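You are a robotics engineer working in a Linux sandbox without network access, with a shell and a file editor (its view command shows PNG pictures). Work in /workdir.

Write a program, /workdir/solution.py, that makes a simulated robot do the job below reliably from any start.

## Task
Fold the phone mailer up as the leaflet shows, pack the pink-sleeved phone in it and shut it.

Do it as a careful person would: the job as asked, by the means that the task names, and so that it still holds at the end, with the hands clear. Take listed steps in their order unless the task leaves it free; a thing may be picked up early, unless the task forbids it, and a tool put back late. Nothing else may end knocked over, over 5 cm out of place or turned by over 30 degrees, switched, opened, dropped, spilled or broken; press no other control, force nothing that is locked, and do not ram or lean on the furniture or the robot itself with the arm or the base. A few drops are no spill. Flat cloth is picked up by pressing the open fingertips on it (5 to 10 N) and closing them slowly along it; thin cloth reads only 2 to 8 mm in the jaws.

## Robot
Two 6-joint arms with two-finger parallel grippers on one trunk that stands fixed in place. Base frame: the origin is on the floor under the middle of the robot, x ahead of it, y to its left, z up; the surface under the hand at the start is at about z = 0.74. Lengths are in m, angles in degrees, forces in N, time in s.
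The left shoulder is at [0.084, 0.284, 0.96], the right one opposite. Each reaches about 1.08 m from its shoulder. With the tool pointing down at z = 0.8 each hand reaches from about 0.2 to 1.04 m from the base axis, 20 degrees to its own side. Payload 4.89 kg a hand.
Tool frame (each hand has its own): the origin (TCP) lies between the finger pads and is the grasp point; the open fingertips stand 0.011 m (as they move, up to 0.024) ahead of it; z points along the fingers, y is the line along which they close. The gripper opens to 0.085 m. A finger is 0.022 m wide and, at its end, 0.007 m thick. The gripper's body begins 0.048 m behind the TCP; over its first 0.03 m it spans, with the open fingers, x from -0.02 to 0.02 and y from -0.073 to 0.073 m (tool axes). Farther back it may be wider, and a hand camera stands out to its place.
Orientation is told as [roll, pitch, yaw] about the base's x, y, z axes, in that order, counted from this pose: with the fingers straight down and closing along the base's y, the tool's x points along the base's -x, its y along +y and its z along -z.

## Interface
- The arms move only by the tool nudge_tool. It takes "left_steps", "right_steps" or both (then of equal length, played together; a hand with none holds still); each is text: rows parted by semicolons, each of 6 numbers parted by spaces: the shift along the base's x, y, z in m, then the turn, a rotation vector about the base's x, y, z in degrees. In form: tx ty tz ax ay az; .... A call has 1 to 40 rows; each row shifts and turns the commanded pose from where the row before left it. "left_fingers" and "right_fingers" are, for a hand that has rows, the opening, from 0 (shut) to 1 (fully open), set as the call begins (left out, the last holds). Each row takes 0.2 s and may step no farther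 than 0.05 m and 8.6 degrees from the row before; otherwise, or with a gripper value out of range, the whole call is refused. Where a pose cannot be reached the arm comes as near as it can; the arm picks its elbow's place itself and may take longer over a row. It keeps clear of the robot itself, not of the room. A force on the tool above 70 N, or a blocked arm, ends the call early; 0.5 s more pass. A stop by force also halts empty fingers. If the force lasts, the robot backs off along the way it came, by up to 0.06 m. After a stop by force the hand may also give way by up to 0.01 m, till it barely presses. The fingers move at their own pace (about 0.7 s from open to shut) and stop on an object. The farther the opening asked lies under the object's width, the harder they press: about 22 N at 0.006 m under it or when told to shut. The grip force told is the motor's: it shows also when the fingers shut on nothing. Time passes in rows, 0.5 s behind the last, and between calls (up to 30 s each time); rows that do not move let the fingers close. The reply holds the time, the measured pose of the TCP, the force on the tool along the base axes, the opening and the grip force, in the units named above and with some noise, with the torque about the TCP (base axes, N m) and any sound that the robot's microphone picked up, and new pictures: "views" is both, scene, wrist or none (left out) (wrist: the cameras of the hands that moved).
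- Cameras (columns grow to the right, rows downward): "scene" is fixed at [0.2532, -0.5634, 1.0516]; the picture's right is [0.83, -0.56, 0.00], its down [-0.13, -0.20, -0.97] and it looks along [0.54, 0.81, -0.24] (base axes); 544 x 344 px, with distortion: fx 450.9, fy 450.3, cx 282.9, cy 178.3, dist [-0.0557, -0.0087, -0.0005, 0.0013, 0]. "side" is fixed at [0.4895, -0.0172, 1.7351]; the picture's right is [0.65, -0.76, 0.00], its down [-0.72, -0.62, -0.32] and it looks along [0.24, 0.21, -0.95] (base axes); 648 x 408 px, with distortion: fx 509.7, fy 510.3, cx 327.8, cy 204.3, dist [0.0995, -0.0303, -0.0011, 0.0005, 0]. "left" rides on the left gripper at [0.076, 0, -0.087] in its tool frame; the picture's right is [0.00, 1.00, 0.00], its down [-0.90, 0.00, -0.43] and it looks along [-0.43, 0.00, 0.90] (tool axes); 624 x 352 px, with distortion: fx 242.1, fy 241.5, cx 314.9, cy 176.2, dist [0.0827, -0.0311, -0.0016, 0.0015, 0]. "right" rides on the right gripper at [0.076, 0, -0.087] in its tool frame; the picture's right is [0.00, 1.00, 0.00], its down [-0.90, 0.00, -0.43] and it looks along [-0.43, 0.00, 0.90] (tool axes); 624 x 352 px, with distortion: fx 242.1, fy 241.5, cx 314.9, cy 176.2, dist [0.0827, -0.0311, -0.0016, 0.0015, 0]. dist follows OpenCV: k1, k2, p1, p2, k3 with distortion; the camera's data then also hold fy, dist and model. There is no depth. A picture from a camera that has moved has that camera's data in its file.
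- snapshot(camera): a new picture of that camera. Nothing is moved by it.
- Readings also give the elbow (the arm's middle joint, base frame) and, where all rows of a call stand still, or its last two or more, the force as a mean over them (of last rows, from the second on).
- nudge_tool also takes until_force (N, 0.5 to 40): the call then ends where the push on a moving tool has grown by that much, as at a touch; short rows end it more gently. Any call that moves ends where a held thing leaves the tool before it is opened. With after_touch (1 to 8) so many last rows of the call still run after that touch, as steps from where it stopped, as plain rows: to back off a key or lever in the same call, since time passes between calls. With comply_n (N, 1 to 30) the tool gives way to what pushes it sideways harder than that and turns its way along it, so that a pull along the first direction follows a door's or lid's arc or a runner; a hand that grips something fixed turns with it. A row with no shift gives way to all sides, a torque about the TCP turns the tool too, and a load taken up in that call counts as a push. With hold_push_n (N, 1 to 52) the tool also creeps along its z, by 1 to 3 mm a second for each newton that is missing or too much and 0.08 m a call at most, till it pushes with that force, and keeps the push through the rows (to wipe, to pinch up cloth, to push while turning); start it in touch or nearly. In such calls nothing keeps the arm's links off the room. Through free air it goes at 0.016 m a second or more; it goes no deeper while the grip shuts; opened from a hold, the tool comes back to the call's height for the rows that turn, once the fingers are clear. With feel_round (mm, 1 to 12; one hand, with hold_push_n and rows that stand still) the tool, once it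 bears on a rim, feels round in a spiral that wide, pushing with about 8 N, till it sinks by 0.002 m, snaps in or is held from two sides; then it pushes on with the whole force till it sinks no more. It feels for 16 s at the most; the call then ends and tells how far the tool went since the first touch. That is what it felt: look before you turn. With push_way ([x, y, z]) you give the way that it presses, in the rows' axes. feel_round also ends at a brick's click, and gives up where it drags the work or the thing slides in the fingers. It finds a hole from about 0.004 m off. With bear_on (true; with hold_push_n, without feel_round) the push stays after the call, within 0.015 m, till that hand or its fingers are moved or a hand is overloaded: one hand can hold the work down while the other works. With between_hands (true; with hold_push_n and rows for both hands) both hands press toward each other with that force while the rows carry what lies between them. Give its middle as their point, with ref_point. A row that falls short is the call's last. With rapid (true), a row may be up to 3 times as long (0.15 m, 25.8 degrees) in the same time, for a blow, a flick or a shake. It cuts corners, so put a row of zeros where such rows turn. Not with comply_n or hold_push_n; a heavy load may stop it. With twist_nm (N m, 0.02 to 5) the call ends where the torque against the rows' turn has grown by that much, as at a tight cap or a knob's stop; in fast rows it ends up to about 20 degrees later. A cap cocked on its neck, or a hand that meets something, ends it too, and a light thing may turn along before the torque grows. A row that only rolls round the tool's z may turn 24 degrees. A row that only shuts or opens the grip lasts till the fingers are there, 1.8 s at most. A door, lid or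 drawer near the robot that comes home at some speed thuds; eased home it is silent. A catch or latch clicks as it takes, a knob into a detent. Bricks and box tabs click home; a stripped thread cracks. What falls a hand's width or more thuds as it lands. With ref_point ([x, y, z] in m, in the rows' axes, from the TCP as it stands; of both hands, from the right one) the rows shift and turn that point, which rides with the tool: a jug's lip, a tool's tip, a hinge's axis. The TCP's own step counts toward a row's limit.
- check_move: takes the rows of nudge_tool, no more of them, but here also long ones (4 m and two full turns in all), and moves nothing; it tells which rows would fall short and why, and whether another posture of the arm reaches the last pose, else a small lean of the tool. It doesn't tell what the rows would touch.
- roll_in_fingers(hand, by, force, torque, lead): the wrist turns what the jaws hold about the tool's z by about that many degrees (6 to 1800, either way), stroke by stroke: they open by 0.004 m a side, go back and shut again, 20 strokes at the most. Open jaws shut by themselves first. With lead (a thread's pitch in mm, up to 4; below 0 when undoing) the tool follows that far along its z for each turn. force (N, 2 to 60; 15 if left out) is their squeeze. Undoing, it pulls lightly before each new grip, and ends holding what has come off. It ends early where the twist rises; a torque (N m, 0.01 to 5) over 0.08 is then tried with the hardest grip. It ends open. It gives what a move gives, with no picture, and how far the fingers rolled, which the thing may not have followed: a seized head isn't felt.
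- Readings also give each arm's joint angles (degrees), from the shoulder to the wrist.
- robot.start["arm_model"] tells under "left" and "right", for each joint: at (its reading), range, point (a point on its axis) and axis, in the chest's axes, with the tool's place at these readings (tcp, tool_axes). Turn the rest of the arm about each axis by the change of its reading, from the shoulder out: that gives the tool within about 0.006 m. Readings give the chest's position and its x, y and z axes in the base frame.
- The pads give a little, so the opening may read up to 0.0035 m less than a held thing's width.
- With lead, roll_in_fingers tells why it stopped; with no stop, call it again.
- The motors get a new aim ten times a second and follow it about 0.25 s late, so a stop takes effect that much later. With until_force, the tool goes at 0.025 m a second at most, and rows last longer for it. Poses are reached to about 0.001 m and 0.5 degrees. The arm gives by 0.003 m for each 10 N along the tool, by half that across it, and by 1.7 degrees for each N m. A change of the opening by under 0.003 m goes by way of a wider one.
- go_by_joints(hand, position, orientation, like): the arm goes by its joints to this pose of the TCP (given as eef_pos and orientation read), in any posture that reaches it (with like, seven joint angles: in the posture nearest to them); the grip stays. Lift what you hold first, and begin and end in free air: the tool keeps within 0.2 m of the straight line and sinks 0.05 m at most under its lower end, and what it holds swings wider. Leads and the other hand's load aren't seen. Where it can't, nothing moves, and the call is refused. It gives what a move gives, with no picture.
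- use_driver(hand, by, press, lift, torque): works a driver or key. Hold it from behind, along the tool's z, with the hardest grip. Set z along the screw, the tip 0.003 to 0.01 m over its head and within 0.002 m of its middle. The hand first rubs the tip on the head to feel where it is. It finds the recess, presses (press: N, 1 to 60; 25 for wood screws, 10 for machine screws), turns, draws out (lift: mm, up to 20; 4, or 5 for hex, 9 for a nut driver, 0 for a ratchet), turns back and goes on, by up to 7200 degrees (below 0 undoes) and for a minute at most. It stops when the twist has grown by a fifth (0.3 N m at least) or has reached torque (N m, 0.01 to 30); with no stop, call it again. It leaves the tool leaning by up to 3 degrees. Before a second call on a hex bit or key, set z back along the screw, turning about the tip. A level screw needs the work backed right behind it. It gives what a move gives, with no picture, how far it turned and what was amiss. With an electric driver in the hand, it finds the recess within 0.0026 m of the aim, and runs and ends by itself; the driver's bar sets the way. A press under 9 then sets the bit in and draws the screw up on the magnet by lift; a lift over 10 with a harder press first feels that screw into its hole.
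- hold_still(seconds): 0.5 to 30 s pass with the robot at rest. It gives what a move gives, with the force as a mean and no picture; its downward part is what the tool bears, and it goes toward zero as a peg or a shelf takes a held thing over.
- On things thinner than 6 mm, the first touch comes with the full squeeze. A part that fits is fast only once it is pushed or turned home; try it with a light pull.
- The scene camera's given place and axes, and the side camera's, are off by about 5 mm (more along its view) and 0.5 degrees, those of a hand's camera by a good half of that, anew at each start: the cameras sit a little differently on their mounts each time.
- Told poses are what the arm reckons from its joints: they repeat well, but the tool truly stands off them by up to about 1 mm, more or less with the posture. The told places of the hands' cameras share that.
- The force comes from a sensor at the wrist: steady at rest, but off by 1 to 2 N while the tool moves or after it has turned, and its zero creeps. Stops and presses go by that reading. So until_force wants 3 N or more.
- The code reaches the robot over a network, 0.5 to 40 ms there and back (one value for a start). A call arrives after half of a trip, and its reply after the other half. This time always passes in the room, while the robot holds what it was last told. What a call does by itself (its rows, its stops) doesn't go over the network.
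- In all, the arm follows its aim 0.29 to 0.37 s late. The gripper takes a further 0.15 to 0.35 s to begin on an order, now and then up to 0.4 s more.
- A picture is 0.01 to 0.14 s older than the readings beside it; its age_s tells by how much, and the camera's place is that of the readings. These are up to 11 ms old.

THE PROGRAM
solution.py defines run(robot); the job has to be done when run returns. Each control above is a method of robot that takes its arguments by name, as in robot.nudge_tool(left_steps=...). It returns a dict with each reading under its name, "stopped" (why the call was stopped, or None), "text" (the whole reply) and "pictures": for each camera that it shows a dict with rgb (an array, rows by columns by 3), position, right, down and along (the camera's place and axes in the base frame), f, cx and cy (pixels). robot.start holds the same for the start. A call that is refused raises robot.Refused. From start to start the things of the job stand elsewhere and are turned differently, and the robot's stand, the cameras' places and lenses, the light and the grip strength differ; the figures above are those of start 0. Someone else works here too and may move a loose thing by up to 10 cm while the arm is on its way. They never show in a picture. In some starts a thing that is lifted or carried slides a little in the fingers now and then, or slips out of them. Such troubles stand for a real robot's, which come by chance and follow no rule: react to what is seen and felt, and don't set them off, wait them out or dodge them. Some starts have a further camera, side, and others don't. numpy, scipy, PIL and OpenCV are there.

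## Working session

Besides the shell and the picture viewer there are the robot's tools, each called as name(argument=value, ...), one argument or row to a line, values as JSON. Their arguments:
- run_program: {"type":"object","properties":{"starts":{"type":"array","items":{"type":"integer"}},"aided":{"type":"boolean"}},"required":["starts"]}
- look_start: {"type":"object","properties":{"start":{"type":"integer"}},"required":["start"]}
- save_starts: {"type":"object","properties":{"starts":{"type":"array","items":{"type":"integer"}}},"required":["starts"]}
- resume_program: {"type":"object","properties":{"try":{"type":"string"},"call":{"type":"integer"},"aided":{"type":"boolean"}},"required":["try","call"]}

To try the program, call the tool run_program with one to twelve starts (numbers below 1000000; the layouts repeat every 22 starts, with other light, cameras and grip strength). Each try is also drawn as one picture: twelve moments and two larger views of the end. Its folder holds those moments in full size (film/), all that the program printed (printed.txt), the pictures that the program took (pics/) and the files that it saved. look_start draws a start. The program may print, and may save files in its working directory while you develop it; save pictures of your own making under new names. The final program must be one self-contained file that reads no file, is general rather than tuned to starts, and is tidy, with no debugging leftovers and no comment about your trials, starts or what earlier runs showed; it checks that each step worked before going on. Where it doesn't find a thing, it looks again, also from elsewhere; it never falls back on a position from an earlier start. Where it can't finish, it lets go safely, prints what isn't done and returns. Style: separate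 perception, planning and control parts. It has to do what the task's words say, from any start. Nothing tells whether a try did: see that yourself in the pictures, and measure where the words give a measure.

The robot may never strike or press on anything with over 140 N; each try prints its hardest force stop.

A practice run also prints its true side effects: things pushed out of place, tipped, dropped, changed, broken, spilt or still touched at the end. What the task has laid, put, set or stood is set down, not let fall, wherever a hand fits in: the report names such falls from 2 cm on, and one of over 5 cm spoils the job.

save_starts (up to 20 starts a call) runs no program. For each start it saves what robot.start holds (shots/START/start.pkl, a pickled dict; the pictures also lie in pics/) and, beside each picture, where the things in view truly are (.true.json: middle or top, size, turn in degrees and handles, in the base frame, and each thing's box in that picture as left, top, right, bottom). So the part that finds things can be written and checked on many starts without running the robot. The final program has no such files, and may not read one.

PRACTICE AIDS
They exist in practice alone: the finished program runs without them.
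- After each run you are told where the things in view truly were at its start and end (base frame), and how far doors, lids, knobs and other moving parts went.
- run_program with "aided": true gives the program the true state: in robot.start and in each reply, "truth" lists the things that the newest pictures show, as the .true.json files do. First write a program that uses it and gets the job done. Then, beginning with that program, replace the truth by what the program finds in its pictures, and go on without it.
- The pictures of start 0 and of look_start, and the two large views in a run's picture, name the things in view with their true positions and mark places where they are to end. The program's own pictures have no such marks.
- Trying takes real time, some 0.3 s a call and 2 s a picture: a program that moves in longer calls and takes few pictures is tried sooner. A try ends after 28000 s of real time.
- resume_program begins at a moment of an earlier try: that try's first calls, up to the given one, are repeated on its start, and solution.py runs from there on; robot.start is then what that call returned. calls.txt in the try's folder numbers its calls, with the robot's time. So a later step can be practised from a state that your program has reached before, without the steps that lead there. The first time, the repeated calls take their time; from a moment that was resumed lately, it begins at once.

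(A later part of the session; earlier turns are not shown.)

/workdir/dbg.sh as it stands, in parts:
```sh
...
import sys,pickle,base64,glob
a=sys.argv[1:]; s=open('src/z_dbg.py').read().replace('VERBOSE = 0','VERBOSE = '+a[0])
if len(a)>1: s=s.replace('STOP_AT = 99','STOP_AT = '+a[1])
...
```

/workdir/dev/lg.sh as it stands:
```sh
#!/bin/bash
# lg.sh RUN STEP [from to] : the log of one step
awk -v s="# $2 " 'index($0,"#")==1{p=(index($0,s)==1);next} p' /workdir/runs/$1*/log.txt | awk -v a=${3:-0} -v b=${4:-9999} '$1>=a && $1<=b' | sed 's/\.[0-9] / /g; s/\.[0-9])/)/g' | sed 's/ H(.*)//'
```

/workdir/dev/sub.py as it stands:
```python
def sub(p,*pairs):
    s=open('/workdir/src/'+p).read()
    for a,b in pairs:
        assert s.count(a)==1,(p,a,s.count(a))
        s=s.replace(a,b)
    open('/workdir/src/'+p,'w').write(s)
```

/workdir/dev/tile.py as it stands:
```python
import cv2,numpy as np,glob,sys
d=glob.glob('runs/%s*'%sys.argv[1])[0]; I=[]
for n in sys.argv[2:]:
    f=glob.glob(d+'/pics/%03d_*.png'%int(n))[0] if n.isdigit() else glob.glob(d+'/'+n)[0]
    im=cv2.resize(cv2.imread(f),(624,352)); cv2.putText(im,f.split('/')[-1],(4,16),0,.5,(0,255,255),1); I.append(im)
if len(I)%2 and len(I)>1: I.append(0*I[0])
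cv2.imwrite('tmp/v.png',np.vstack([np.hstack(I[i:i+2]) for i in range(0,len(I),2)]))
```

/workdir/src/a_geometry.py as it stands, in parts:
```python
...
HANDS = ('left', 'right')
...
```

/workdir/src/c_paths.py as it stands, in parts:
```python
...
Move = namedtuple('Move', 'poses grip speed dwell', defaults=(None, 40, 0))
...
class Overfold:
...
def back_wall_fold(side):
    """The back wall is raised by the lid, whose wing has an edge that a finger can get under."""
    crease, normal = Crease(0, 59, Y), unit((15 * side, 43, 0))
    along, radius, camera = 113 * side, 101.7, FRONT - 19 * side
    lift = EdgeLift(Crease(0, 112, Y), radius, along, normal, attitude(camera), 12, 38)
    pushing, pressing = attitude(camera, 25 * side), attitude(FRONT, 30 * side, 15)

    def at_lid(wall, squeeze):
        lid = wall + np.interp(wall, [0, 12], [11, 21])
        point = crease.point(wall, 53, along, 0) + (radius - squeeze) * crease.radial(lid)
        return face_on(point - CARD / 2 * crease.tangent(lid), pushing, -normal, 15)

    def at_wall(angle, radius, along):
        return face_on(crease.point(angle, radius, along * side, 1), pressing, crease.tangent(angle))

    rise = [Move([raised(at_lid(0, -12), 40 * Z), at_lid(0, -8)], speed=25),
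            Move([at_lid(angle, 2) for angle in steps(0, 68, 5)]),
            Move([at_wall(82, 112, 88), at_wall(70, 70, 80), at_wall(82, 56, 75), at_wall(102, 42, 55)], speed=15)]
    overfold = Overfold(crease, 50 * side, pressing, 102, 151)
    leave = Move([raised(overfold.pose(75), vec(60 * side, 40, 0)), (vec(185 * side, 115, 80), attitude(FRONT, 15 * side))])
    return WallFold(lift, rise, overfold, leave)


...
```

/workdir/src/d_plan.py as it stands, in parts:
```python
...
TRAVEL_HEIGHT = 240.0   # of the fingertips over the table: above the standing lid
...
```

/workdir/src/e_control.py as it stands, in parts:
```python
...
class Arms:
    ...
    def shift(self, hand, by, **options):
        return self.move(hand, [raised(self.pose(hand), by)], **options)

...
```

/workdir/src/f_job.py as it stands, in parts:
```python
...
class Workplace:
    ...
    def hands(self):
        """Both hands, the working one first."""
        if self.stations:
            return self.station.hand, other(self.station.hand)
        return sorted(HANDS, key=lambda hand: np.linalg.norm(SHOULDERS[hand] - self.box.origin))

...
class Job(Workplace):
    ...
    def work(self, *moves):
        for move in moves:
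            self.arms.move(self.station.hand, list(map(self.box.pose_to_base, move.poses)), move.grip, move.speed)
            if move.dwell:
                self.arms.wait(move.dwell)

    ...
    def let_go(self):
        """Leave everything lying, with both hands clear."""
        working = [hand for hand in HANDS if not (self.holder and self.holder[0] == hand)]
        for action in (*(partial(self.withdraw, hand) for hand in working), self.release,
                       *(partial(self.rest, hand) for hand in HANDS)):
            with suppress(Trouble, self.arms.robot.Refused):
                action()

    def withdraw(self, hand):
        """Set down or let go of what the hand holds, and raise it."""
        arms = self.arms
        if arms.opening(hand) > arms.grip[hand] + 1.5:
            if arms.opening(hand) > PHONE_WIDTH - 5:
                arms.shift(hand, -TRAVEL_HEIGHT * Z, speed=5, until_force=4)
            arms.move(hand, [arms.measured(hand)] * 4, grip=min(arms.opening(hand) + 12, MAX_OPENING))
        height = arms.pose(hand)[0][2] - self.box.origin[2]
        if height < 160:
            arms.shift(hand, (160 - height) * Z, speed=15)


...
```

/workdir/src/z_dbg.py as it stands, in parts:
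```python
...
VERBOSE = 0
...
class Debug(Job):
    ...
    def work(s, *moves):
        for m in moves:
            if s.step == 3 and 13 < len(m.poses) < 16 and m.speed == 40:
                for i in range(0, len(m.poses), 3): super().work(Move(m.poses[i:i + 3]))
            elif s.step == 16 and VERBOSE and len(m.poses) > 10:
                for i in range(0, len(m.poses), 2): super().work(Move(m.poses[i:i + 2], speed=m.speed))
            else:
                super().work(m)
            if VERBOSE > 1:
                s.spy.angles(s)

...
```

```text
truly, at the start (base frame, m): phone mailer middle [0.745, 0.048, 0.741], turned -83.0 degrees; pink-sleeved phone middle [0.76, 0.317, 0.75], turned -111.0 degrees; phone mailer inside top [0.749, 0.048, 0.743], turned -83.0 degrees; phone mailer right front ear middle [0.678, -0.088, 0.741], turned to -0.0 degrees (shut 90.0, open 0.0); phone mailer left inner wall middle [0.722, 0.235, 0.741], turned to 0.0 degrees (shut 90.0, open 0.0); phone mailer left wall top middle [0.725, 0.206, 0.741], turned to 0.0 degrees (shut 90.0, open 0.0); phone mailer front wall middle [0.661, 0.037, 0.741], turned to 0.0 degrees (shut 90.0, open 0.0); phone mailer right wall top middle [0.765, -0.111, 0.741], turned to 0.0 degrees (shut 90.0, open 0.0); phone mailer right inner wall middle [0.769, -0.14, 0.741], turned to 0.0 degrees (shut 90.0, open 0.0); phone mailer right outer wall middle [0.762, -0.081, 0.741], turned to -0.0 degrees (shut 90.0, open 0.0); phone mailer left outer wall middle [0.729, 0.177, 0.741], turned to -0.0 degrees (shut 90.0, open 0.0); phone mailer left front ear middle [0.646, 0.162, 0.741], turned to -0.0 degrees (shut 90.0, open 0.0); phone mailer left back ear middle [0.813, 0.183, 0.741], turned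 to 0.0 degrees (shut 90.0, open 0.0)
truly, at the end (base frame, m): phone mailer middle [0.656, 0.022, 0.741], turned -90.0 degrees; pink-sleeved phone middle [0.653, 0.023, 0.753], turned 179.0 degrees; phone mailer inside top [0.66, 0.022, 0.743], turned -90.0 degrees; phone mailer left wall top middle [0.656, 0.122, 0.795], turned to 88.7 degrees (shut 90.0, open 0.0); phone mailer tuck flap middle [0.599, 0.023, 0.771], turned to 90.6 degrees (shut 90.0, open 0.0); phone mailer front wall middle [0.596, 0.023, 0.768], turned to 88.8 degrees (shut 90.0, open 0.0); phone mailer left lid wing middle [0.655, 0.111, 0.775], turned to 100.4 degrees (shut 90.0, open 0.0); phone mailer right wall top middle [0.655, -0.078, 0.795], turned to 89.2 degrees (shut 90.0, open 0.0); phone mailer left outer wall middle [0.656, 0.126, 0.768], turned to 89.5 degrees (shut 90.0, open 0.0); phone mailer left inner wall middle [0.656, 0.119, 0.769], turned to 90.5 degrees (shut 90.0, open 0.0); phone mailer right lid wing middle [0.654, -0.066, 0.775], turned to 100.6 degrees (shut 90.0, open 0.0); phone mailer right outer wall middle [0.655, -0.081, 0.768], turned to 89.5 degrees (shut 90.0, open 0.0); phone mailer right inner wall middle [0.655, -0.074, 0.769], turned to 90.0 degrees (shut 90.0, open 0.0); phone mailer lid middle [0.656, 0.022, 0.794], turned to 88.9 degrees (shut 90.0, open 0.0); phone mailer right back ear middle [0.687, -0.078, 0.766], turned to 89.5 degrees (shut 90.0, open 0.0); phone mailer back wall middle [0.714, 0.022, 0.768], turned to 91.4 degrees (shut 90.0, open 0.0)
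truly, parts that move: phone mailer right front ear turns from 90 (shut) to 0 (open) degrees: -0 at the start, -37 to 161.6 on the way, 89.5 at the end; phone mailer left inner wall turns from 90 (shut) to 0 (open) degrees: 0 at the start, 0 to 105.4 on the way, 90.5 at the end; phone mailer left wall top turns from 90 (shut) to 0 (open) degrees: 0 at the start, 0 to 98.7 on the way, 88.7 at the end; phone mailer front wall turns from 90 (shut) to 0 (open) degrees: 0 at the start, -0.1 to 148.8 on the way, 88.8 at the end; phone mailer right wall top turns from 90 (shut) to 0 (open) degrees: 0 at the start, 0 to 99.1 on the way, 89.2 at the end; phone mailer right inner wall turns from 90 (shut) to 0 (open) degrees: 0 at the start, 0 to 109.3 on the way, 90 at the end; phone mailer right outer wall turns from 90 (shut) to 0 (open) degrees: -0 at the start, -0 to 90.9 on the way, 89.5 at the end; phone mailer left outer wall turns from 90 (shut) to 0 (open) degrees: -0 at the start, -0.1 to 90.7 on the way, 89.5 at the end
plan l-1 (648.2 24.2 270.5)
calib [99, 97, 92, 93, 74, 80, 76, 85] z 739.9 r(-0.4 -2.1 -6.2 0.7 0.1 -0.1) l(-2.5 -0.6 6.2 0.4 0.0 -0.5)
2@10 within reach err(-0.5 -0.1 -0.1) 
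3@71 back wall err(-0.7 -0.1 -1.1) BW=89 LBE=-27 L=-21 RBE=-30
4@107 front wall err(-1.7 0.1 0.4) FW=89 LFE=-19 RFE=-19
5@137 two ears err(-0.9 0.2 -0.0) BW=86 LBE=95 LFE=96
7@175 two ears err(-0.1 0.8 0.0) BW=88 RBE=97 RFE=96
   !!237 heard: click, click
8@208 side wall err(-0.7 0.8 -0.0) RBE=90 RFE=90 RIW=90 ROW=89 RWT=89
   !!292 heard: click, click
10@245 side wall err(-0.8 -0.3 -0.0) LBE=90 LFE=90 LIW=91 LOW=89 LWT=89
11@295 the lid err(-0.4 0.3 0.0) LLW=101
13@315 the lid err(-2.7 1.0 -0.2) RLW=101
14@346 tuck flap err(-2.7 0.1 -0.8) BW=84 L=-17
   phone left True (756.9 318.7 739.9) (-3.1 1.7 0.0)
   in box (0.5 -2.2 3.0) -0.8
15@354 the phone err(-3.0 0.7 -0.7) TF=44
16@376 the lid err(0.6 0.3 -0.4) BW=91 L=89 TF=91
DONE t=784

start 34: the program ran to its end; ended at 136 s after 92 calls; force stops 0; side effects: post mailer left dust is still touched; picture: runs/047_start34/film.png
truly, at the start (base frame, m): phone mailer middle [0.742, 0.014, 0.741], turned -109.0 degrees; pink-sleeved phone middle [0.818, 0.293, 0.75], turned -158.0 degrees; phone mailer inside top [0.746, 0.012, 0.743], turned -109.0 degrees; phone mailer right inner wall middle [0.679, -0.165, 0.741], turned to 0.0 degrees (shut 90.0, open 0.0); phone mailer right wall top middle [0.689, -0.137, 0.741], turned to 0.0 degrees (shut 90.0, open 0.0); phone mailer right front ear middle [0.621, -0.077, 0.741], turned to -0.0 degrees (shut 90.0, open 0.0); phone mailer right outer wall middle [0.699, -0.109, 0.741], turned to -0.0 degrees (shut 90.0, open 0.0); phone mailer right back ear middle [0.78, -0.133, 0.741], turned to 0.0 degrees (shut 90.0, open 0.0); phone mailer left front ear middle [0.704, 0.16, 0.741], turned to -0.0 degrees (shut 90.0, open 0.0); phone mailer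 front wall middle [0.661, 0.042, 0.741], turned to 0.0 degrees (shut 90.0, open 0.0); phone mailer left inner wall middle [0.805, 0.192, 0.741], turned to 0.0 degrees (shut 90.0, open 0.0); phone mailer right lid wing middle [0.866, -0.148, 0.741], turned to 0.0 degrees (shut 90.0, open 0.0); phone mailer left wall top middle [0.795, 0.164, 0.741], turned to 0.0 degrees (shut 90.0, open 0.0); phone mailer left outer wall middle [0.785, 0.136, 0.741], turned to -0.0 degrees (shut 90.0, open 0.0); phone mailer back wall middle [0.823, -0.015, 0.741], turned to -0.0 degrees (shut 90.0, open 0.0); phone mailer lid middle [0.902, -0.043, 0.741], turned to -0.0 degrees (shut 90.0, open 0.0)
truly, at the end (base frame, m): phone mailer middle [0.361, 0.068, 0.085], turned -38.0 degrees; pink-sleeved phone middle [0.818, 0.293, 0.75], turned -158.0 degrees; phone mailer inside top [0.359, 0.065, 0.086], turned -38.0 degrees
truly, parts that move: phone mailer right inner wall turns from 90 (shut) to 0 (open) degrees: 0 at the start, 0 to 0 on the way, -0 at the end; phone mailer right wall top turns from 90 (shut) to 0 (open) degrees: 0 at the start, 0 to 0.2 on the way, 0.2 at the end; phone mailer right front ear turns from 90 (shut) to 0 (open) degrees: -0 at the start, -0 to 0.1 on the way, 0.1 at the end; phone mailer right outer wall turns from 90 (shut) to 0 (open) degrees: -0 at the start, -0 to 0.1 on the way, -0 at the end; phone mailer right back ear turns from 90 (shut) to 0 (open) degrees: 0 at the start, 0 to 0.1 on the way, 0.1 at the end; phone mailer left front ear turns from 90 (shut) to 0 (open) degrees: -0 at the start, -0 to 0.1 on the way, 0.1 at the end; phone mailer front wall turns from 90 (shut) to 0 (open) degrees: 0 at the start, 0 to 0.1 on the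 way, 0.1 at the end; phone mailer left inner wall turns from 90 (shut) to 0 (open) degrees: 0 at the start, 0 to 0 on the way, 0 at the end
plan r+1 (653.2 -60.2 270.2)
calib [112, 88, 87, 121, 111, 96, 118, 117] z 740.0 l(-0.3 -2.2 -4.8 0.1 -0.2 0.4) r(2.4 0.9 -0.4 0.4 0.1 0.1)
2@10 within reach err(0.4 -1.0 0.1) 
TROUBLE in step 3 @60 raise the back wall call 86 : the wall jams instead of rising err(0.3 -1.0 0.4) BW=47 L=106 TF=-42
   !!92 heard: thud

start 35: the program ran to its end; ended at 830 s after 420 calls; force stops 0; side effects: none; picture: runs/047_start35/film.png
truly, at the start (base frame, m): phone mailer middle [0.731, -0.047, 0.741], turned -76.0 degrees; pink-sleeved phone middle [0.792, 0.327, 0.75], turned 166.0 degrees; phone mailer inside top [0.735, -0.046, 0.743], turned -76.0 degrees; phone mailer left inner wall middle [0.684, 0.137, 0.741], turned to 0.0 degrees (shut 90.0, open 0.0); phone mailer left wall top middle [0.692, 0.108, 0.741], turned to 0.0 degrees (shut 90.0, open 0.0); phone mailer right front ear middle [0.68, -0.189, 0.741], turned to -0.0 degrees (shut 90.0, open 0.0); phone mailer left outer wall middle [0.699, 0.079, 0.741], turned to -0.0 degrees (shut 90.0, open 0.0); phone mailer left front ear middle [0.618, 0.055, 0.741], turned to -0.0 degrees (shut 90.0, open 0.0); phone mailer right wall top middle [0.77, -0.202, 0.741], turned to 0.0 degrees (shut 90.0, open 0.0); phone mailer right inner wall middle [0.777, -0.23, 0.741], turned to 0.0 degrees (shut 90.0, open 0.0); phone mailer right outer wall middle [0.763, -0.173, 0.741], turned to -0.0 degrees (shut 90.0, open 0.0); phone mailer left back ear middle [0.782, 0.096, 0.741], turned to 0.0 degrees (shut 90.0, open 0.0); phone mailer front wall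 middle [0.648, -0.068, 0.741], turned to 0.0 degrees (shut 90.0, open 0.0); phone mailer left lid wing middle [0.869, 0.103, 0.741], turned to 0.0 degrees (shut 90.0, open 0.0); phone mailer right back ear middle [0.843, -0.148, 0.741], turned to 0.0 degrees (shut 90.0, open 0.0); phone mailer back wall middle [0.814, -0.026, 0.741], turned to -0.0 degrees (shut 90.0, open 0.0)
truly, at the end (base frame, m): phone mailer middle [0.661, -0.082, 0.741], turned -77.0 degrees; pink-sleeved phone middle [0.658, -0.083, 0.753], turned -167.0 degrees; phone mailer tuck flap middle [0.606, -0.095, 0.772], turned to 91.1 degrees (shut 90.0, open 0.0); phone mailer front wall middle [0.603, -0.096, 0.768], turned to 88.5 degrees (shut 90.0, open 0.0); phone mailer right wall top middle [0.684, -0.18, 0.795], turned to 88.4 degrees (shut 90.0, open 0.0); phone mailer lid middle [0.661, -0.082, 0.795], turned to 88.3 degrees (shut 90.0, open 0.0); phone mailer right lid wing middle [0.68, -0.169, 0.776], turned to 100.5 degrees (shut 90.0, open 0.0); phone mailer right inner wall middle [0.683, -0.176, 0.769], turned to 90.8 degrees (shut 90.0, open 0.0); phone mailer right outer wall middle [0.685, -0.183, 0.768], turned to 89.5 degrees (shut 90.0, open 0.0); phone mailer left wall top middle [0.638, 0.015, 0.795], turned to 88.3 degrees (shut 90.0, open 0.0); phone mailer left outer wall middle [0.637, 0.019, 0.768], turned to 89.5 degrees (shut 90.0, open 0.0); phone mailer left lid wing middle [0.639, 0.004, 0.776], turned to 100.0 degrees (shut 90.0, open 0.0); phone mailer left inner wall middle [0.639, 0.012, 0.769], turned to 91.0 degrees (shut 90.0, open 0.0); phone mailer left back ear middle [0.67, 0.022, 0.766], turned to 89.8 degrees (shut 90.0, open 0.0); phone mailer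 back wall middle [0.718, -0.069, 0.768], turned to 91.4 degrees (shut 90.0, open 0.0)
truly, parts that move: phone mailer left inner wall turns from 90 (shut) to 0 (open) degrees: 0 at the start, 0 to 106.6 on the way, 91 at the end; phone mailer left wall top turns from 90 (shut) to 0 (open) degrees: 0 at the start, 0 to 98.4 on the way, 88.3 at the end; phone mailer right front ear turns from 90 (shut) to 0 (open) degrees: -0 at the start, -38.8 to 163.6 on the way, 89.5 at the end; phone mailer left outer wall turns from 90 (shut) to 0 (open) degrees: -0 at the start, -0 to 90.8 on the way, 89.5 at the end; phone mailer left front ear turns from 90 (shut) to 0 (open) degrees: -0 at the start, -38.8 to 163.4 on the way, 89.7 at the end; phone mailer right wall top turns from 90 (shut) to 0 (open) degrees: 0 at the start, 0 to 99 on the way, 88.4 at the end; phone mailer right inner wall turns from 90 (shut) to 0 (open) degrees: 0 at the start, 0 to 109.7 on the way, 90.8 at the end; phone mailer right outer wall turns from 90 (shut) to 0 (open) degrees: -0 at the start, -0.1 to 90.8 on the way, 89.5 at the end
plan l-1 (654.0 -85.0 280.0)
calib [108, 117, 100, 118, 84, 67, 61, 94] z 740.1 r(1.7 -2.6 1.0 0.4 0.1 -0.1) l(-0.7 -0.0 0.0 0.2 -0.4 0.1)
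2@11 within reach err(0.3 -0.6 -0.0) 
3@72 back wall err(1.4 0.4 -1.1) BW=89 LBE=-28 L=-23 RBE=-30
4@106 front wall err(0.1 -1.1 0.4) FW=89 LFE=-20 RFE=-20
5@136 two ears err(1.4 -0.5 0.2) LBE=98 LFE=96
7@174 two ears err(-0.4 -0.3 -0.1) BW=87 RBE=96 RFE=98
   !!252 heard: click, click
8@207 side wall err(-1.0 -0.1 -0.5) RBE=90 RFE=90 RIW=91 ROW=89 RWT=88
   !!299 heard: click, click
10@258 side wall err(0.5 0.0 -0.2) LBE=90 LFE=90 LIW=91 LOW=90 LWT=88
11@307 the lid err(1.5 0.1 -0.3) LLW=100 L=-20
13@327 the lid err(-1.0 0.0 -0.1) L=-22 RLW=101
14@358 tuck flap err(-1.2 0.1 -0.1) BW=84 L=-19
   phone left True (791.0 330.3 740.1) (-1.0 3.3 -0.5)
   in box (-0.8 -3.2 3.0) 0.1
15@366 the phone err(-1.1 -0.0 -0.1) TF=44
16@388 the lid err(0.1 0.4 0.1) BW=91 L=88 TF=91
DONE t=827

start 50: the program ran to its end; ended at 1027 s after 514 calls; force stops 0; side effects: none; picture: runs/047_start50/film.png
truly, at the start (base frame, m): phone mailer middle [0.436, -0.632, 0.741], turned -109.0 degrees; pink-sleeved phone middle [0.694, -0.31, 0.75], turned -59.0 degrees; phone mailer inside top [0.439, -0.633, 0.743], turned -109.0 degrees; phone mailer left back ear middle [0.556, -0.54, 0.741], turned to 0.0 degrees (shut 90.0, open 0.0); phone mailer left outer wall middle [0.478, -0.509, 0.741], turned to -0.0 degrees (shut 90.0, open 0.0); phone mailer back wall middle [0.517, -0.66, 0.741], turned to -0.0 degrees (shut 90.0, open 0.0); phone mailer left wall top middle [0.488, -0.481, 0.741], turned to 0.0 degrees (shut 90.0, open 0.0); phone mailer left lid wing middle [0.634, -0.582, 0.741], turned to 0.0 degrees (shut 90.0, open 0.0); phone mailer left inner wall middle [0.497, -0.453, 0.741], turned to 0.0 degrees (shut 90.0, open 0.0); phone mailer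 lid middle [0.596, -0.687, 0.741], turned to -0.0 degrees (shut 90.0, open 0.0); phone mailer left front ear middle [0.397, -0.485, 0.741], turned to -0.0 degrees (shut 90.0, open 0.0); phone mailer front wall middle [0.355, -0.604, 0.741], turned to 0.0 degrees (shut 90.0, open 0.0); phone mailer tuck flap middle [0.672, -0.713, 0.741], turned to -0.0 degrees (shut 90.0, open 0.0); phone mailer right back ear middle [0.474, -0.778, 0.741], turned to 0.0 degrees (shut 90.0, open 0.0); phone mailer right outer wall middle [0.393, -0.755, 0.741], turned to -0.0 degrees (shut 90.0, open 0.0); phone mailer right lid wing middle [0.561, -0.793, 0.741], turned to 0.0 degrees (shut 90.0, open 0.0)
truly, at the end (base frame, m): pink-sleeved phone middle [0.655, -0.323, 0.753], turned 172.0 degrees; phone mailer inside top [0.661, -0.324, 0.743], turned -98.0 degrees; phone mailer tuck flap middle [0.601, -0.316, 0.77], turned to 90.4 degrees (shut 90.0, open 0.0); phone mailer front wall middle [0.598, -0.315, 0.768], turned to 89.0 degrees (shut 90.0, open 0.0); phone mailer right wall top middle [0.643, -0.423, 0.795], turned to 89.8 degrees (shut 90.0, open 0.0); phone mailer lid middle [0.657, -0.323, 0.794], turned to 89.1 degrees (shut 90.0, open 0.0); phone mailer right inner wall middle [0.644, -0.419, 0.769], turned to 89.4 degrees (shut 90.0, open 0.0); phone mailer right outer wall middle [0.643, -0.426, 0.768], turned to 89.5 degrees (shut 90.0, open 0.0); phone mailer left wall top middle [0.67, -0.224, 0.795], turned to 89.4 degrees (shut 90.0, open 0.0); phone mailer left lid wing middle [0.667, -0.236, 0.775], turned to 100.8 degrees (shut 90.0, open 0.0); phone mailer left inner wall middle [0.669, -0.228, 0.769], turned to 89.8 degrees (shut 90.0, open 0.0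); phone mailer left outer wall middle [0.67, -0.221, 0.768], turned to 89.5 degrees (shut 90.0, open 0.0); phone mailer back wall middle [0.714, -0.331, 0.768], turned to 91.4 degrees (shut 90.0, open 0.0); phone mailer left back ear middle [0.702, -0.229, 0.766], turned to 90.1 degrees (shut 90.0, open 0.0)
truly, parts that move: phone mailer left back ear turns from 90 (shut) to 0 (open) degrees: 0 at the start, -51.6 to 160.5 on the way, 90.1 at the end; phone mailer left outer wall turns from 90 (shut) to 0 (open) degrees: -0 at the start, -0 to 90.7 on the way, 89.5 at the end; phone mailer back wall turns from 90 (shut) to 0 (open) degrees: -0 at the start, -0 to 153.2 on the way, 91.4 at the end; phone mailer left wall top turns from 90 (shut) to 0 (open) degrees: 0 at the start, -0.1 to 98.7 on the way, 89.4 at the end; phone mailer left lid wing turns from 90 (shut) to 0 (open) degrees: 0 at the start, -0.2 to 172 on the way, 100.8 at the end; phone mailer left inner wall turns from 90 (shut) to 0 (open) degrees: 0 at the start, 0 to 104.3 on the way, 89.8 at the end; phone mailer lid turns from 90 (shut) to 0 (open) degrees: -0 at the start, -48.8 to 89.2 on the way, 89.1 at the end; phone mailer left front ear turns from 90 (shut) to 0 (open) degrees: -0 at the start, -40 to 161 on the way, 90 at the end
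plan r-1 (505.4 -454.1 122.2) r+1 (523.9 -437.3 272.2) r-1 (542.5 -420.5 112.2) r+1 (653.5 -319.7 262.2)
   phone right True (692.9 -316.7 740.0) (-1.1 -6.7 -0.4)
   track62 r 40 [10] False err(7.7 -38.4 -25.0)
   track73 r 40 [4] False err(9.7 -52.6 -28.9)
calib [69, 70, 79, 76] z 739.3 r(3.2 -2.4 1.4 0.2 -0.3 -0.0)
2@29 within reach err(-0.5 -0.1 -0.0) 
3@147 back wall err(0.9 1.7 -1.5) BW=89 LBE=-28 L=-20 RBE=-29
4@181 front wall err(-1.1 -1.0 0.3) FW=89 LFE=-21 RFE=-21
5@211 two ears err(0.0 -0.3 0.0) BW=87 LBE=95 LFE=94
7@260 two ears err(-1.2 2.4 0.0) RBE=99 RFE=95
   !!322 heard: click, click
8@293 side wall err(-1.8 1.6 -0.0) RBE=90 RFE=90 RIW=89 ROW=90 RWT=90
   !!383 heard: click, click
10@343 side wall err(1.2 -0.8 -0.1) LBE=90 LFE=90 LIW=90 LOW=90 LWT=89
11@391 the lid err(0.8 -1.1 0.1) LLW=101 L=-23
13@422 the lid err(-2.3 0.7 0.1) L=-21 RLW=101
14@453 tuck flap err(-2.7 0.3 -0.1) BW=84 L=-18
   phone right True (297.5 -882.5 739.3) (-0.5 2.5 0.0)
   in box (0.3 -0.1 3.0) 0.1
15@461 the phone err(-3.2 0.2 -0.1) TF=45
16@482 the lid err(-1.5 1.3 0.5) BW=91 L=89 TF=90
DONE t=1025

start 55: the program ran to its end; ended at 13 s after 12 calls; force stops 0; side effects: none; picture: runs/047_start55/film.png
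truly, at the start (base frame, m): phone mailer middle [0.566, -0.563, 0.741], turned -151.0 degrees; pink-sleeved phone middle [0.682, -0.351, 0.75], turned 13.0 degrees; phone mailer inside top [0.568, -0.566, 0.743], turned -151.0 degrees; phone mailer front wall middle [0.526, -0.488, 0.741], turned to 0.0 degrees (shut 90.0, open 0.0); phone mailer right outer wall middle [0.452, -0.625, 0.741], turned to -0.0 degrees (shut 90.0, open 0.0); phone mailer right front ear middle [0.416, -0.549, 0.741], turned to -0.0 degrees (shut 90.0, open 0.0); phone mailer right wall top middle [0.426, -0.639, 0.741], turned to 0.0 degrees (shut 90.0, open 0.0); phone mailer right inner wall middle [0.4, -0.654, 0.741], turned to 0.0 degrees (shut 90.0, open 0.0); phone mailer back wall middle [0.607, -0.638, 0.741], turned to -0.0 degrees (shut 90.0, open 0.0); phone mailer right back ear middle [0.496, -0.697, 0.741], turned to 0.0 degrees (shut 90.0, open 0.0); phone mailer left front ear middle [0.637, -0.429, 0.741], turned to -0.0 degrees (shut 90.0, open 0.0); phone mailer left outer wall middle [0.681, -0.501, 0.741], turned to -0.0 degrees (shut 90.0, open 0.0); phone mailer right lid wing middle [0.551, -0.766, 0.741], turned to 0.0 degrees (shut 90.0, open 0.0); phone mailer lid middle [0.648, -0.712, 0.741], turned to -0.0 degrees (shut 90.0, open 0.0); phone mailer left back ear middle [0.717, -0.577, 0.741], turned to 0.0 degrees (shut 90.0, open 0.0); phone mailer left wall top middle [0.707, -0.486, 0.741], turned to 0.0 degrees (shut 90.0, open 0.0)
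truly, at the end (base frame, m): phone mailer middle [0.566, -0.563, 0.741], turned -151.0 degrees; pink-sleeved phone middle [0.682, -0.351, 0.75], turned 13.0 degrees; phone mailer inside top [0.568, -0.566, 0.743], turned -151.0 degrees; phone mailer right front ear middle [0.416, -0.549, 0.741], turned to -0.0 degrees (shut 90.0, open 0.0); phone mailer front wall middle [0.526, -0.488, 0.741], turned to 0.0 degrees (shut 90.0, open 0.0); phone mailer right outer wall middle [0.452, -0.625, 0.741], turned to -0.0 degrees (shut 90.0, open 0.0); phone mailer right wall top middle [0.426, -0.639, 0.741], turned to 0.0 degrees (shut 90.0, open 0.0); phone mailer right inner wall middle [0.4, -0.654, 0.741], turned to 0.0 degrees (shut 90.0, open 0.0); phone mailer right back ear middle [0.496, -0.697, 0.741], turned to 0.0 degrees (shut 90.0, open 0.0); phone mailer back wall middle [0.607, -0.638, 0.741], turned to -0.0 degrees (shut 90.0, open 0.0); phone mailer left front ear middle [0.637, -0.429, 0.741], turned to -0.0 degrees (shut 90.0, open 0.0); phone mailer left outer wall middle [0.681, -0.501, 0.741], turned to -0.0 degrees (shut 90.0, open 0.0); phone mailer right lid wing middle [0.551, -0.766, 0.741], turned to 0.0 degrees (shut 90.0, open 0.0); phone mailer left wall top middle [0.707, -0.486, 0.741], turned to 0.0 degrees (shut 90.0, open 0.0); phone mailer lid middle [0.648, -0.712, 0.741], turned to -0.0 degrees (shut 90.0, open 0.0); phone mailer left back ear middle [0.717, -0.577, 0.741], turned to 0.0 degrees (shut 90.0, open 0.0)
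truly, parts that move: phone mailer front wall turns from 90 (shut) to 0 (open) degrees: 0 at the start, 0 to 0 on the way, 0 at the end; phone mailer right outer wall turns from 90 (shut) to 0 (open) degrees: -0 at the start, -0 to -0 on the way, -0 at the end; phone mailer right front ear turns from 90 (shut) to 0 (open) degrees: -0 at the start, -0 to -0 on the way, -0 at the end; phone mailer right wall top turns from 90 (shut) to 0 (open) degrees: 0 at the start, 0 to 0 on the way, 0 at the end; phone mailer right inner wall turns from 90 (shut) to 0 (open) degrees: 0 at the start, 0 to 0 on the way, 0 at the end; phone mailer back wall turns from 90 (shut) to 0 (open) degrees: -0 at the start, -0 to -0 on the way, -0 at the end; phone mailer right back ear turns from 90 (shut) to 0 (open) degrees: 0 at the start, 0 to 0 on the way, 0 at the end; phone mailer left front ear turns from 90 (shut) to 0 (open) degrees: -0 at the start, -0 to -0 on the way, -0 at the end
TROUBLE in step 0 @0 find the mailer and the phone call 10 : there is no place on the table where both arms can work err(0.9 0.4 0.0)

start 65: the program ran to its end; ended at 133 s after 93 calls; force stops 0; side effects: post mailer on the floor; picture: runs/047_start65/film.png
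truly, at the start (base frame, m): phone mailer middle [0.767, -0.242, 0.741], turned -170.0 degrees; pink-sleeved phone middle [0.956, -0.02, 0.75], turned 170.0 degrees; phone mailer inside top [0.768, -0.246, 0.743], turned -170.0 degrees; phone mailer right lid wing middle [0.686, -0.43, 0.741], turned to 0.0 degrees (shut 90.0, open 0.0); phone mailer right back ear middle [0.657, -0.346, 0.741], turned to 0.0 degrees (shut 90.0, open 0.0); phone mailer right inner wall middle [0.581, -0.274, 0.741], turned to 0.0 degrees (shut 90.0, open 0.0); phone mailer right wall top middle [0.61, -0.269, 0.741], turned to 0.0 degrees (shut 90.0, open 0.0); phone mailer right outer wall middle [0.639, -0.264, 0.741], turned to -0.0 degrees (shut 90.0, open 0.0); phone mailer lid middle [0.796, -0.409, 0.741], turned to -0.0 degrees (shut 90.0, open 0.0); phone mailer back wall middle [0.782, -0.327, 0.741], turned to -0.0 degrees (shut 90.0, open 0.0); phone mailer tuck flap middle [0.809, -0.488, 0.741], turned to -0.0 degrees (shut 90.0, open 0.0); phone mailer right front ear middle [0.629, -0.18, 0.741], turned to -0.0 degrees (shut 90.0, open 0.0); phone mailer front wall middle [0.753, -0.158, 0.741], turned to 0.0 degrees (shut 90.0, open 0.0); phone mailer left lid wing middle [0.906, -0.392, 0.741], turned to 0.0 degrees (shut 90.0, open 0.0); phone mailer left back ear middle [0.906, -0.304, 0.741], turned to 0.0 degrees (shut 90.0, open 0.0); orange cloth middle [0.741, -0.771, 0.757], its own corners [[0.71, -0.777, 0.741], [0.687, -0.843, 0.741], [0.712, -0.828, 0.767], [0.727, -0.775, 0.8]], 16% lying open
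truly, at the end (base frame, m): phone mailer middle [0.466, 0.127, 0.054], turned -101.0 degrees; pink-sleeved phone middle [0.956, -0.02, 0.75], turned 170.0 degrees; phone mailer inside top [0.462, 0.128, 0.055], turned -101.0 degrees
truly, parts that move: phone mailer right lid wing turns from 90 (shut) to 0 (open) degrees: 0 at the start, 0 to 7.8 on the way, 1.4 at the end; phone mailer right back ear turns from 90 (shut) to 0 (open) degrees: 0 at the start, 0 to 0.1 on the way, 0.1 at the end; phone mailer right inner wall turns from 90 (shut) to 0 (open) degrees: 0 at the start, 0 to 0 on the way, -0 at the end; phone mailer right wall top turns from 90 (shut) to 0 (open) degrees: 0 at the start, 0 to 0.7 on the way, 0.7 at the end; phone mailer right outer wall turns from 90 (shut) to 0 (open) degrees: -0 at the start, -0.1 to 0.1 on the way, -0 at the end; phone mailer lid turns from 90 (shut) to 0 (open) degrees: -0 at the start, -0 to 94 on the way, 52.3 at the end; phone mailer back wall turns from 90 (shut) to 0 (open) degrees: -0 at the start, -0 to 56.1 on the way, 29.3 at the end; phone mailer tuck flap turns from 90 (shut) to 0 (open) degrees: -0 at the start, -37.8 to -0 on the way, -14.1 at the end
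plan r+1 (700.8 -253.7 255.1) r-1 (654.9 -313.9 105.1) r+1 (640.8 -299.8 245.1) r-1 (662.0 -321.0 105.1)
calib [70, 80, 93, 81] z 739.9 r(0.8 -3.4 -2.6 0.5 -0.3 -0.0)
2@10 within reach err(0.4 -1.6 0.1) 
TROUBLE in step 3 @61 raise the back wall call 87 : the wall jams instead of rising err(1.4 -1.1 0.6) BW=56 L=94 TF=-38
   !!93 heard: thud

start 48: the program ran to its end; ended at 123 s after 84 calls; force stops 0; side effects: none; picture: runs/047_start48/film.png
truly, at the start (base frame, m): phone mailer middle [0.607, 0.386, 0.741], turned -50.0 degrees; pink-sleeved phone middle [0.325, 0.658, 0.75], turned -106.0 degrees; phone mailer inside top [0.61, 0.388, 0.743], turned -50.0 degrees; phone mailer right front ear middle [0.625, 0.235, 0.741], turned to -0.0 degrees (shut 90.0, open 0.0); phone mailer front wall middle [0.542, 0.33, 0.741], turned to 0.0 degrees (shut 90.0, open 0.0); phone mailer right outer wall middle [0.692, 0.287, 0.741], turned to -0.0 degrees (shut 90.0, open 0.0); phone mailer right wall top middle [0.711, 0.264, 0.741], turned to 0.0 degrees (shut 90.0, open 0.0); phone mailer right inner wall middle [0.73, 0.242, 0.741], turned to 0.0 degrees (shut 90.0, open 0.0); phone mailer left front ear middle [0.462, 0.427, 0.741], turned to -0.0 degrees (shut 90.0, open 0.0)
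truly, at the end (base frame, m): phone mailer middle [0.515, 0.257, 0.741], turned -52.0 degrees; pink-sleeved phone middle [0.325, 0.658, 0.75], turned -106.0 degrees; phone mailer inside top [0.518, 0.259, 0.743], turned -52.0 degrees; phone mailer left lid wing middle [0.548, 0.423, 0.818], turned to 1.4 degrees (shut 90.0, open 0.0); phone mailer tuck flap middle [0.642, 0.356, 0.889], turned to -14.1 degrees (shut 90.0, open 0.0); phone mailer lid middle [0.616, 0.335, 0.817], turned to 45.6 degrees (shut 90.0, open 0.0); phone mailer left back ear middle [0.503, 0.407, 0.752], turned to 0.1 degrees (shut 90.0, open 0.0); phone mailer left outer wall middle [0.435, 0.359, 0.742], turned to 0.0 degrees (shut 90.0, open 0.0); phone mailer left wall top middle [0.417, 0.383, 0.742], turned to 0.6 degrees (shut 90.0, open 0.0); phone mailer left inner wall middle [0.399, 0.406, 0.742], turned to -0.0 degrees (shut 90.0, open 0.0); phone mailer left front ear middle [0.371, 0.304, 0.742], turned to 0.1 degrees (shut 90.0, open 0.0); phone mailer back wall middle [0.581, 0.308, 0.752], turned to 23.8 degrees (shut 90.0, open 0.0); phone mailer front wall middle [0.448, 0.204, 0.742], turned to 0.1 degrees (shut 90.0, open 0.0); phone mailer right lid wing middle [0.685, 0.248, 0.818], turned to 0.1 degrees (shut 90.0, open 0.0); phone mailer right back ear middle [0.657, 0.208, 0.752], turned to 0.0 degrees (shut 90.0, open 0.0); phone mailer right outer wall middle [0.595, 0.154, 0.742], turned to 0.1 degrees (shut 90.0, open 0.0)
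truly, parts that move: phone mailer right front ear turns from 90 (shut) to 0 (open) degrees: -0 at the start, -0 to 0.1 on the way, 0.1 at the end; phone mailer front wall turns from 90 (shut) to 0 (open) degrees: 0 at the start, 0 to 0.1 on the way, 0.1 at the end; phone mailer right outer wall turns from 90 (shut) to 0 (open) degrees: -0 at the start, -0 to 0.1 on the way, 0.1 at the end; phone mailer right wall top turns from 90 (shut) to 0 (open) degrees: 0 at the start, 0 to 0 on the way, 0 at the end; phone mailer right inner wall turns from 90 (shut) to 0 (open) degrees: 0 at the start, 0 to 0 on the way, 0 at the end; phone mailer left front ear turns from 90 (shut) to 0 (open) degrees: -0 at the start, -0 to 0.1 on the way, 0.1 at the end; phone mailer left outer wall turns from 90 (shut) to 0 (open) degrees: -0 at the start, -0 to 0.1 on the way, 0 at the end; phone mailer back wall turns from 90 (shut) to 0 (open) degrees: -0 at the start, -0 to 54.6 on the way, 23.8 at the end
plan l-1 (666.6 316.5 274.4) l+1 (607.0 363.1 64.4) l-1 (592.7 349.1 294.4) l+1 (621.3 377.1 54.4)
calib [100, 73, 80, 104] z 740.1 l(0.5 -2.9 -1.8 -0.0 0.1 -0.2)
2@10 within reach err(0.7 0.8 -0.4) 
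TROUBLE in step 3 @51 raise the back wall call 78 : the wall jams instead of rising err(0.6 1.0 -0.9) BW=55 L=95 TF=-37
```

```bash
cd /workdir
for r in 047_start31 047_start48 047_start32; do echo == $r; dev/lg.sh $r 3 | grep -A14 -m1 'L=3[0-9]\|L=2[5-9]' | tail -12| cut -c1-90; done; python3 dev/tile.py 047_start31 'film/11*' 'film/10*'
```

```text
== 047_start31
95 n l(-111 212 44) F(-0 6 0) o0 LLW=4 BW=3 L=24
96 n l(-111 189 79) F(-1 3 -0) o0 LLW=6 BW=12 L=35
97 n l(-110 162 105) F(-2 1 -2) o0 BW=22 L=42
98 n l(-110 128 124) F(-1 1 -1) o0 BW=35 L=46
99 n l(-110 91 135) F(0 -0 -2) o0 BW=50
100 n l(-56 69 55) F(-13 20 20) o0 LLW=1 L=112 BW=41 TF=-43
101 s err(-0 -0 -0)
102 n l(-48 60 160) F(-0 0 -1) o0 TF=-16 L=80 BW=35
103 n r(-0 -28 19) F(1 0 -1) o0 BW=30 L=75
104 n r(149 -50 115) F(0 0 -1) o0 L=67 BW=28
105 n l(-159 -276 239) F(-0 1 1) o0
106 n r(229 -283 239) F(0 -0 -2) o0
== 047_start48
73 n l(-110 212 42) F(0 5 0) o0 BW=4 L=22
74 n l(-110 190 77) F(-1 3 0) o0 LLW=5 BW=14 L=32
75 n l(-110 163 103) F(0 2 0) o0 BW=23 L=40
76 n l(-109 130 123) F(-0 2 -0) o0 BW=36 L=43
77 n l(-110 93 134) F(-0 1 0) o0 BW=51
78 n l(-61 72 59) F(-24 25 33) o0 LLW=1 L=95 BW=55 TF=-37
79 s err(0 1 -0)
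80 n l(-49 61 159) F(-0 0 -1) o0 TF=-14 L=71 BW=42
81 n r(0 -29 19) F(2 1 0) o0 BW=28 L=52
82 n r(149 -50 114) F(2 1 0) o0
83 n l(-49 -204 239) F(0 0 -1) o0 L=46 BW=24
84 n r(403 -381 239) F(1 1 -1) o0
== 047_start32
96 n l(-111 210 41) F(-1 5 -0) o0 LLW=3 BW=6 L=23
97 n l(-111 188 77) F(-2 3 -2) o0 LLW=7 BW=15 L=32
98 n l(-111 162 104) F(-2 4 -1) o0 BW=28 L=35
99 n l(-111 129 123) F(-1 3 -1) o0 BW=41 L=37
100 n l(-111 92 134) F(-1 3 -0) o0 BW=57
101 n l(-51 61 42) F(-4 4 2) o0 BW=103 LLW=1 L=24
102 n l(-51 33 28) F(-1 20 10) o0 LBE=-15 BW=143 L=-33 RBE=-15
103 n l(-51 30 24) F(-1 21 17) o0 LBE=-31 L=-41 BW=148 RBE=-31
104 h l(-51 26 21) F(-2 13 13) o0 LBE=-50 L=-49 BW=153 RBE=-54
105 n l(-50 79 30) F(-1 0 0) o0 LBE=-27 BW=98 L=-21 RBE=-30
106 n l(-185 114 79) F(-0 0 -0) o0 BW=89
107 s err(-0 -0 -1)
```

View /workdir/tmp/v.png

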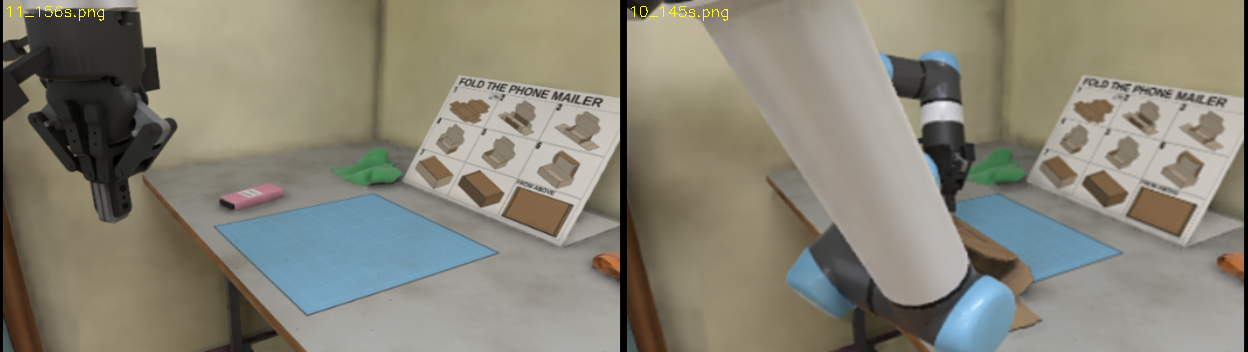

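```bash
cd /workdir && python3 - <<'E'
exec(open('dev/sub.py').read())
sub('c_paths.py',
("            Move([at_wall(82, 112, 88), at_wall(70, 70, 80), at_wall(82, 56, 75), at_wall(102, 42, 55)], speed=15)]",
 "            Move([at_wall(*place) for place in ((94, 134, 98), (107, 134, 85), (88, 96, 82), (80, 66, 80),\n                                                (87, 53, 72), (102, 42, 55))], speed=15)]"),
('''    """The back wall is raised by the lid, whose wing has an edge that a finger can get under."""''',
'''    """The back wall is raised by the lid, whose wing has an edge that a finger can get under.

    The finger slides down to the wall only once that is nearly upright, and backs
    off as it does so: else its friction would fold the lid instead.
    """'''))
sub('f_job.py',
('''        working = [hand for hand in HANDS if not (self.holder and self.holder[0] == hand)]
        for action in (*(partial(self.withdraw, hand) for hand in working), self.release,
                       *(partial(self.rest, hand) for hand in HANDS)):
            with suppress(Trouble, self.arms.robot.Refused):
                action()
''','''        first, second = self.hands()
        for action in (partial(self.withdraw, first), partial(self.rest, first), self.release,
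                       partial(self.withdraw, second), partial(self.rest, second)):
            with suppress(Trouble, self.arms.robot.Refused):
                action()
'''),
('''        """Set down or let go of what the hand holds, and raise it."""''','''        """Set down or let go of what the hand holds, and raise it above the lid."""'''),
('''        if height < 160:
            arms.shift(hand, (160 - height) * Z, speed=15)''','''        if height < TRAVEL_HEIGHT - 5:
            arms.shift(hand, (TRAVEL_HEIGHT - height) * Z, speed=15)'''))
sub('z_dbg.py',('''            if s.step == 3 and 13 < len(m.poses) < 16 and m.speed == 40:
                for i in range(0, len(m.poses), 3): super().work(Move(m.poses[i:i + 3]))''','''            if s.step == 3 and VERBOSE and len(m.poses) == 6 and m.speed == 15:
                for p in m.poses: super().work(Move([p], speed=15))'''))
E
grep -n "def hands" -A6 src/f_job.py; sed -n 1,25p dev/fake.py | cut -c1-200; cat dev/tplan.py | head -30 | cut -c1-200
```

```text
19:    def hands(self):
20-        """Both hands, the working one first."""
21-        if self.stations:
22-            return self.station.hand, other(self.station.hand)
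23-        return sorted(HANDS, key=lambda hand: np.linalg.norm(SHOULDERS[hand] - self.box.origin))
24-
25-    def travel(self, hand, pose, grip=None, speed=40):
"""dry run of solution.py: kinematics only"""
import sys, pickle, json, numpy as np, importlib.util
from scipy.spatial.transform import Rotation as Rot
R0=np.diag([-1.,1,-1]); Z=np.array([0,0,1.])
def ik(h,p,R):
    sg=1 if h=='right' else -1
    S=np.array([0.06,-0.42*sg,0.96]); z=R[:,2]; W=p-0.242*z-S
    phi=np.arctan2(W[1],W[0])-np.arcsin(sg*0.134/np.hypot(W[0],W[1]))
    r=np.array([np.cos(phi),np.sin(phi),0]); n=np.array([-r[1],r[0],0])
    a5=np.cross(z,n); s5=np.linalg.norm(a5); a5/=s5
    J=W-0.1*a5; u,v=J@r,J[2]; d=np.hypot(u,v)
    c=np.clip((d*d-.425**2-.392**2)/(2*.425*.392),-1,1); q3=np.arccos(c)
    el=np.arctan2(v,u)+np.arctan2(.392*np.sin(q3),.425+.392*np.cos(q3))
    q2=90-np.degrees(el); q4=q2+np.degrees(q3)+np.degrees(np.arctan2(a5[2],a5@r))
    x=R[:,0]; q6=sg*np.degrees(np.arctan2(np.cross(-a5,x)@z,-a5@x))
    E=S+.425*(np.cos(el)*r+np.sin(el)*Z)+sg*.007*n
    return dict(q=[sg*np.degrees(phi),q2,np.degrees(q3),q4,np.degrees(np.arccos(-sg*z@n)),q6],d=d,E=E,J4=S+J-sg*.127*n,J5=S+J,W=S+W)
def boxes(g):
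    "tool frame mm: (centre, half, R)"
    a=24+np.sqrt(57.5**2-(g/2-5.7)**2)-57.2; B=[]; I=np.eye(3)
    def link(p,q,hw,ht):
        p,q=np.array([0,*p]),np.array([0,*q]); d=q-p; L=np.linalg.norm(d); d/=L
        B.append(((p+q)/2,np.array([hw,ht,L/2+ht*.7]),np.c_[[1,0,0],np.cross(d,[1,0,0]),d]))
    t=(85-g)/85*.8
    for s in(1,-1):
import pickle,json,time,sys,glob
exec(''.join(open(f'src/{n}.py').read() for n in('a_geometry','b_see','c_paths','d_plan')))
np.set_printoptions(precision=0,suppress=True,linewidth=200)
for s in map(int,sys.argv[1:]):
    st=pickle.load(open(f'shots/{s}/start.pkl','rb')); t0=time.time()
    T={t['name']:t for f in glob.glob(f'shots/{s}/pics/*.true.json') for t in json.load(open(f))['things']}
    p=T['pink-sleeved phone']; P=Frame((*vec(*p['centre'][:2])*1000,740),p['yaw']+90)
    V=[View(n,st['pictures'][n],np.zeros(6)) for n in('left','right','scene')]
    b=find_blank(V,740); [v.balance(b) for v in V]; b=find_blank(V,740); tb=find_table(V,b)
    try: S=plan_stations(b,tb,P)
    except Trouble as e: print(s,e,tb.first,tb.last); continue
    sw=swept_places(b,S); room=room_for(phone_line(P),*sw).min(); park=plan_parking(P,tb,sw,S[3]) if room<PHONE_ROOM else 0
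    d=lambda f:'(%.0f %.0f %.0f)'%(*tb.edge.from_base(f.origin)[:2],wrap(f.yaw-tb.edge.yaw))
    print(s,'span',tb.first,tb.last,'blank',d(b),*['%s%+d %s c%.0f'%(x.hand[0],x.side,d(x.frame),cost_at(x.frame,S,i,tb.edge)) for i,x in enumerate(S) if i==0 or x.frame is not S[0].frame],'phone',d(P
```

save_starts(
  starts=[55,77,99],
)

```text
shots/55: start.pkl, pics/000_scene.true.json, pics/000_right.true.json, pics/000_left.true.json, pics/000_side.true.json
shots/77: start.pkl, pics/000_scene.true.json, pics/000_right.true.json, pics/000_left.true.json, pics/000_side.true.json
shots/99: start.pkl, pics/000_scene.true.json, pics/000_right.true.json, pics/000_left.true.json, pics/000_side.true.json
```

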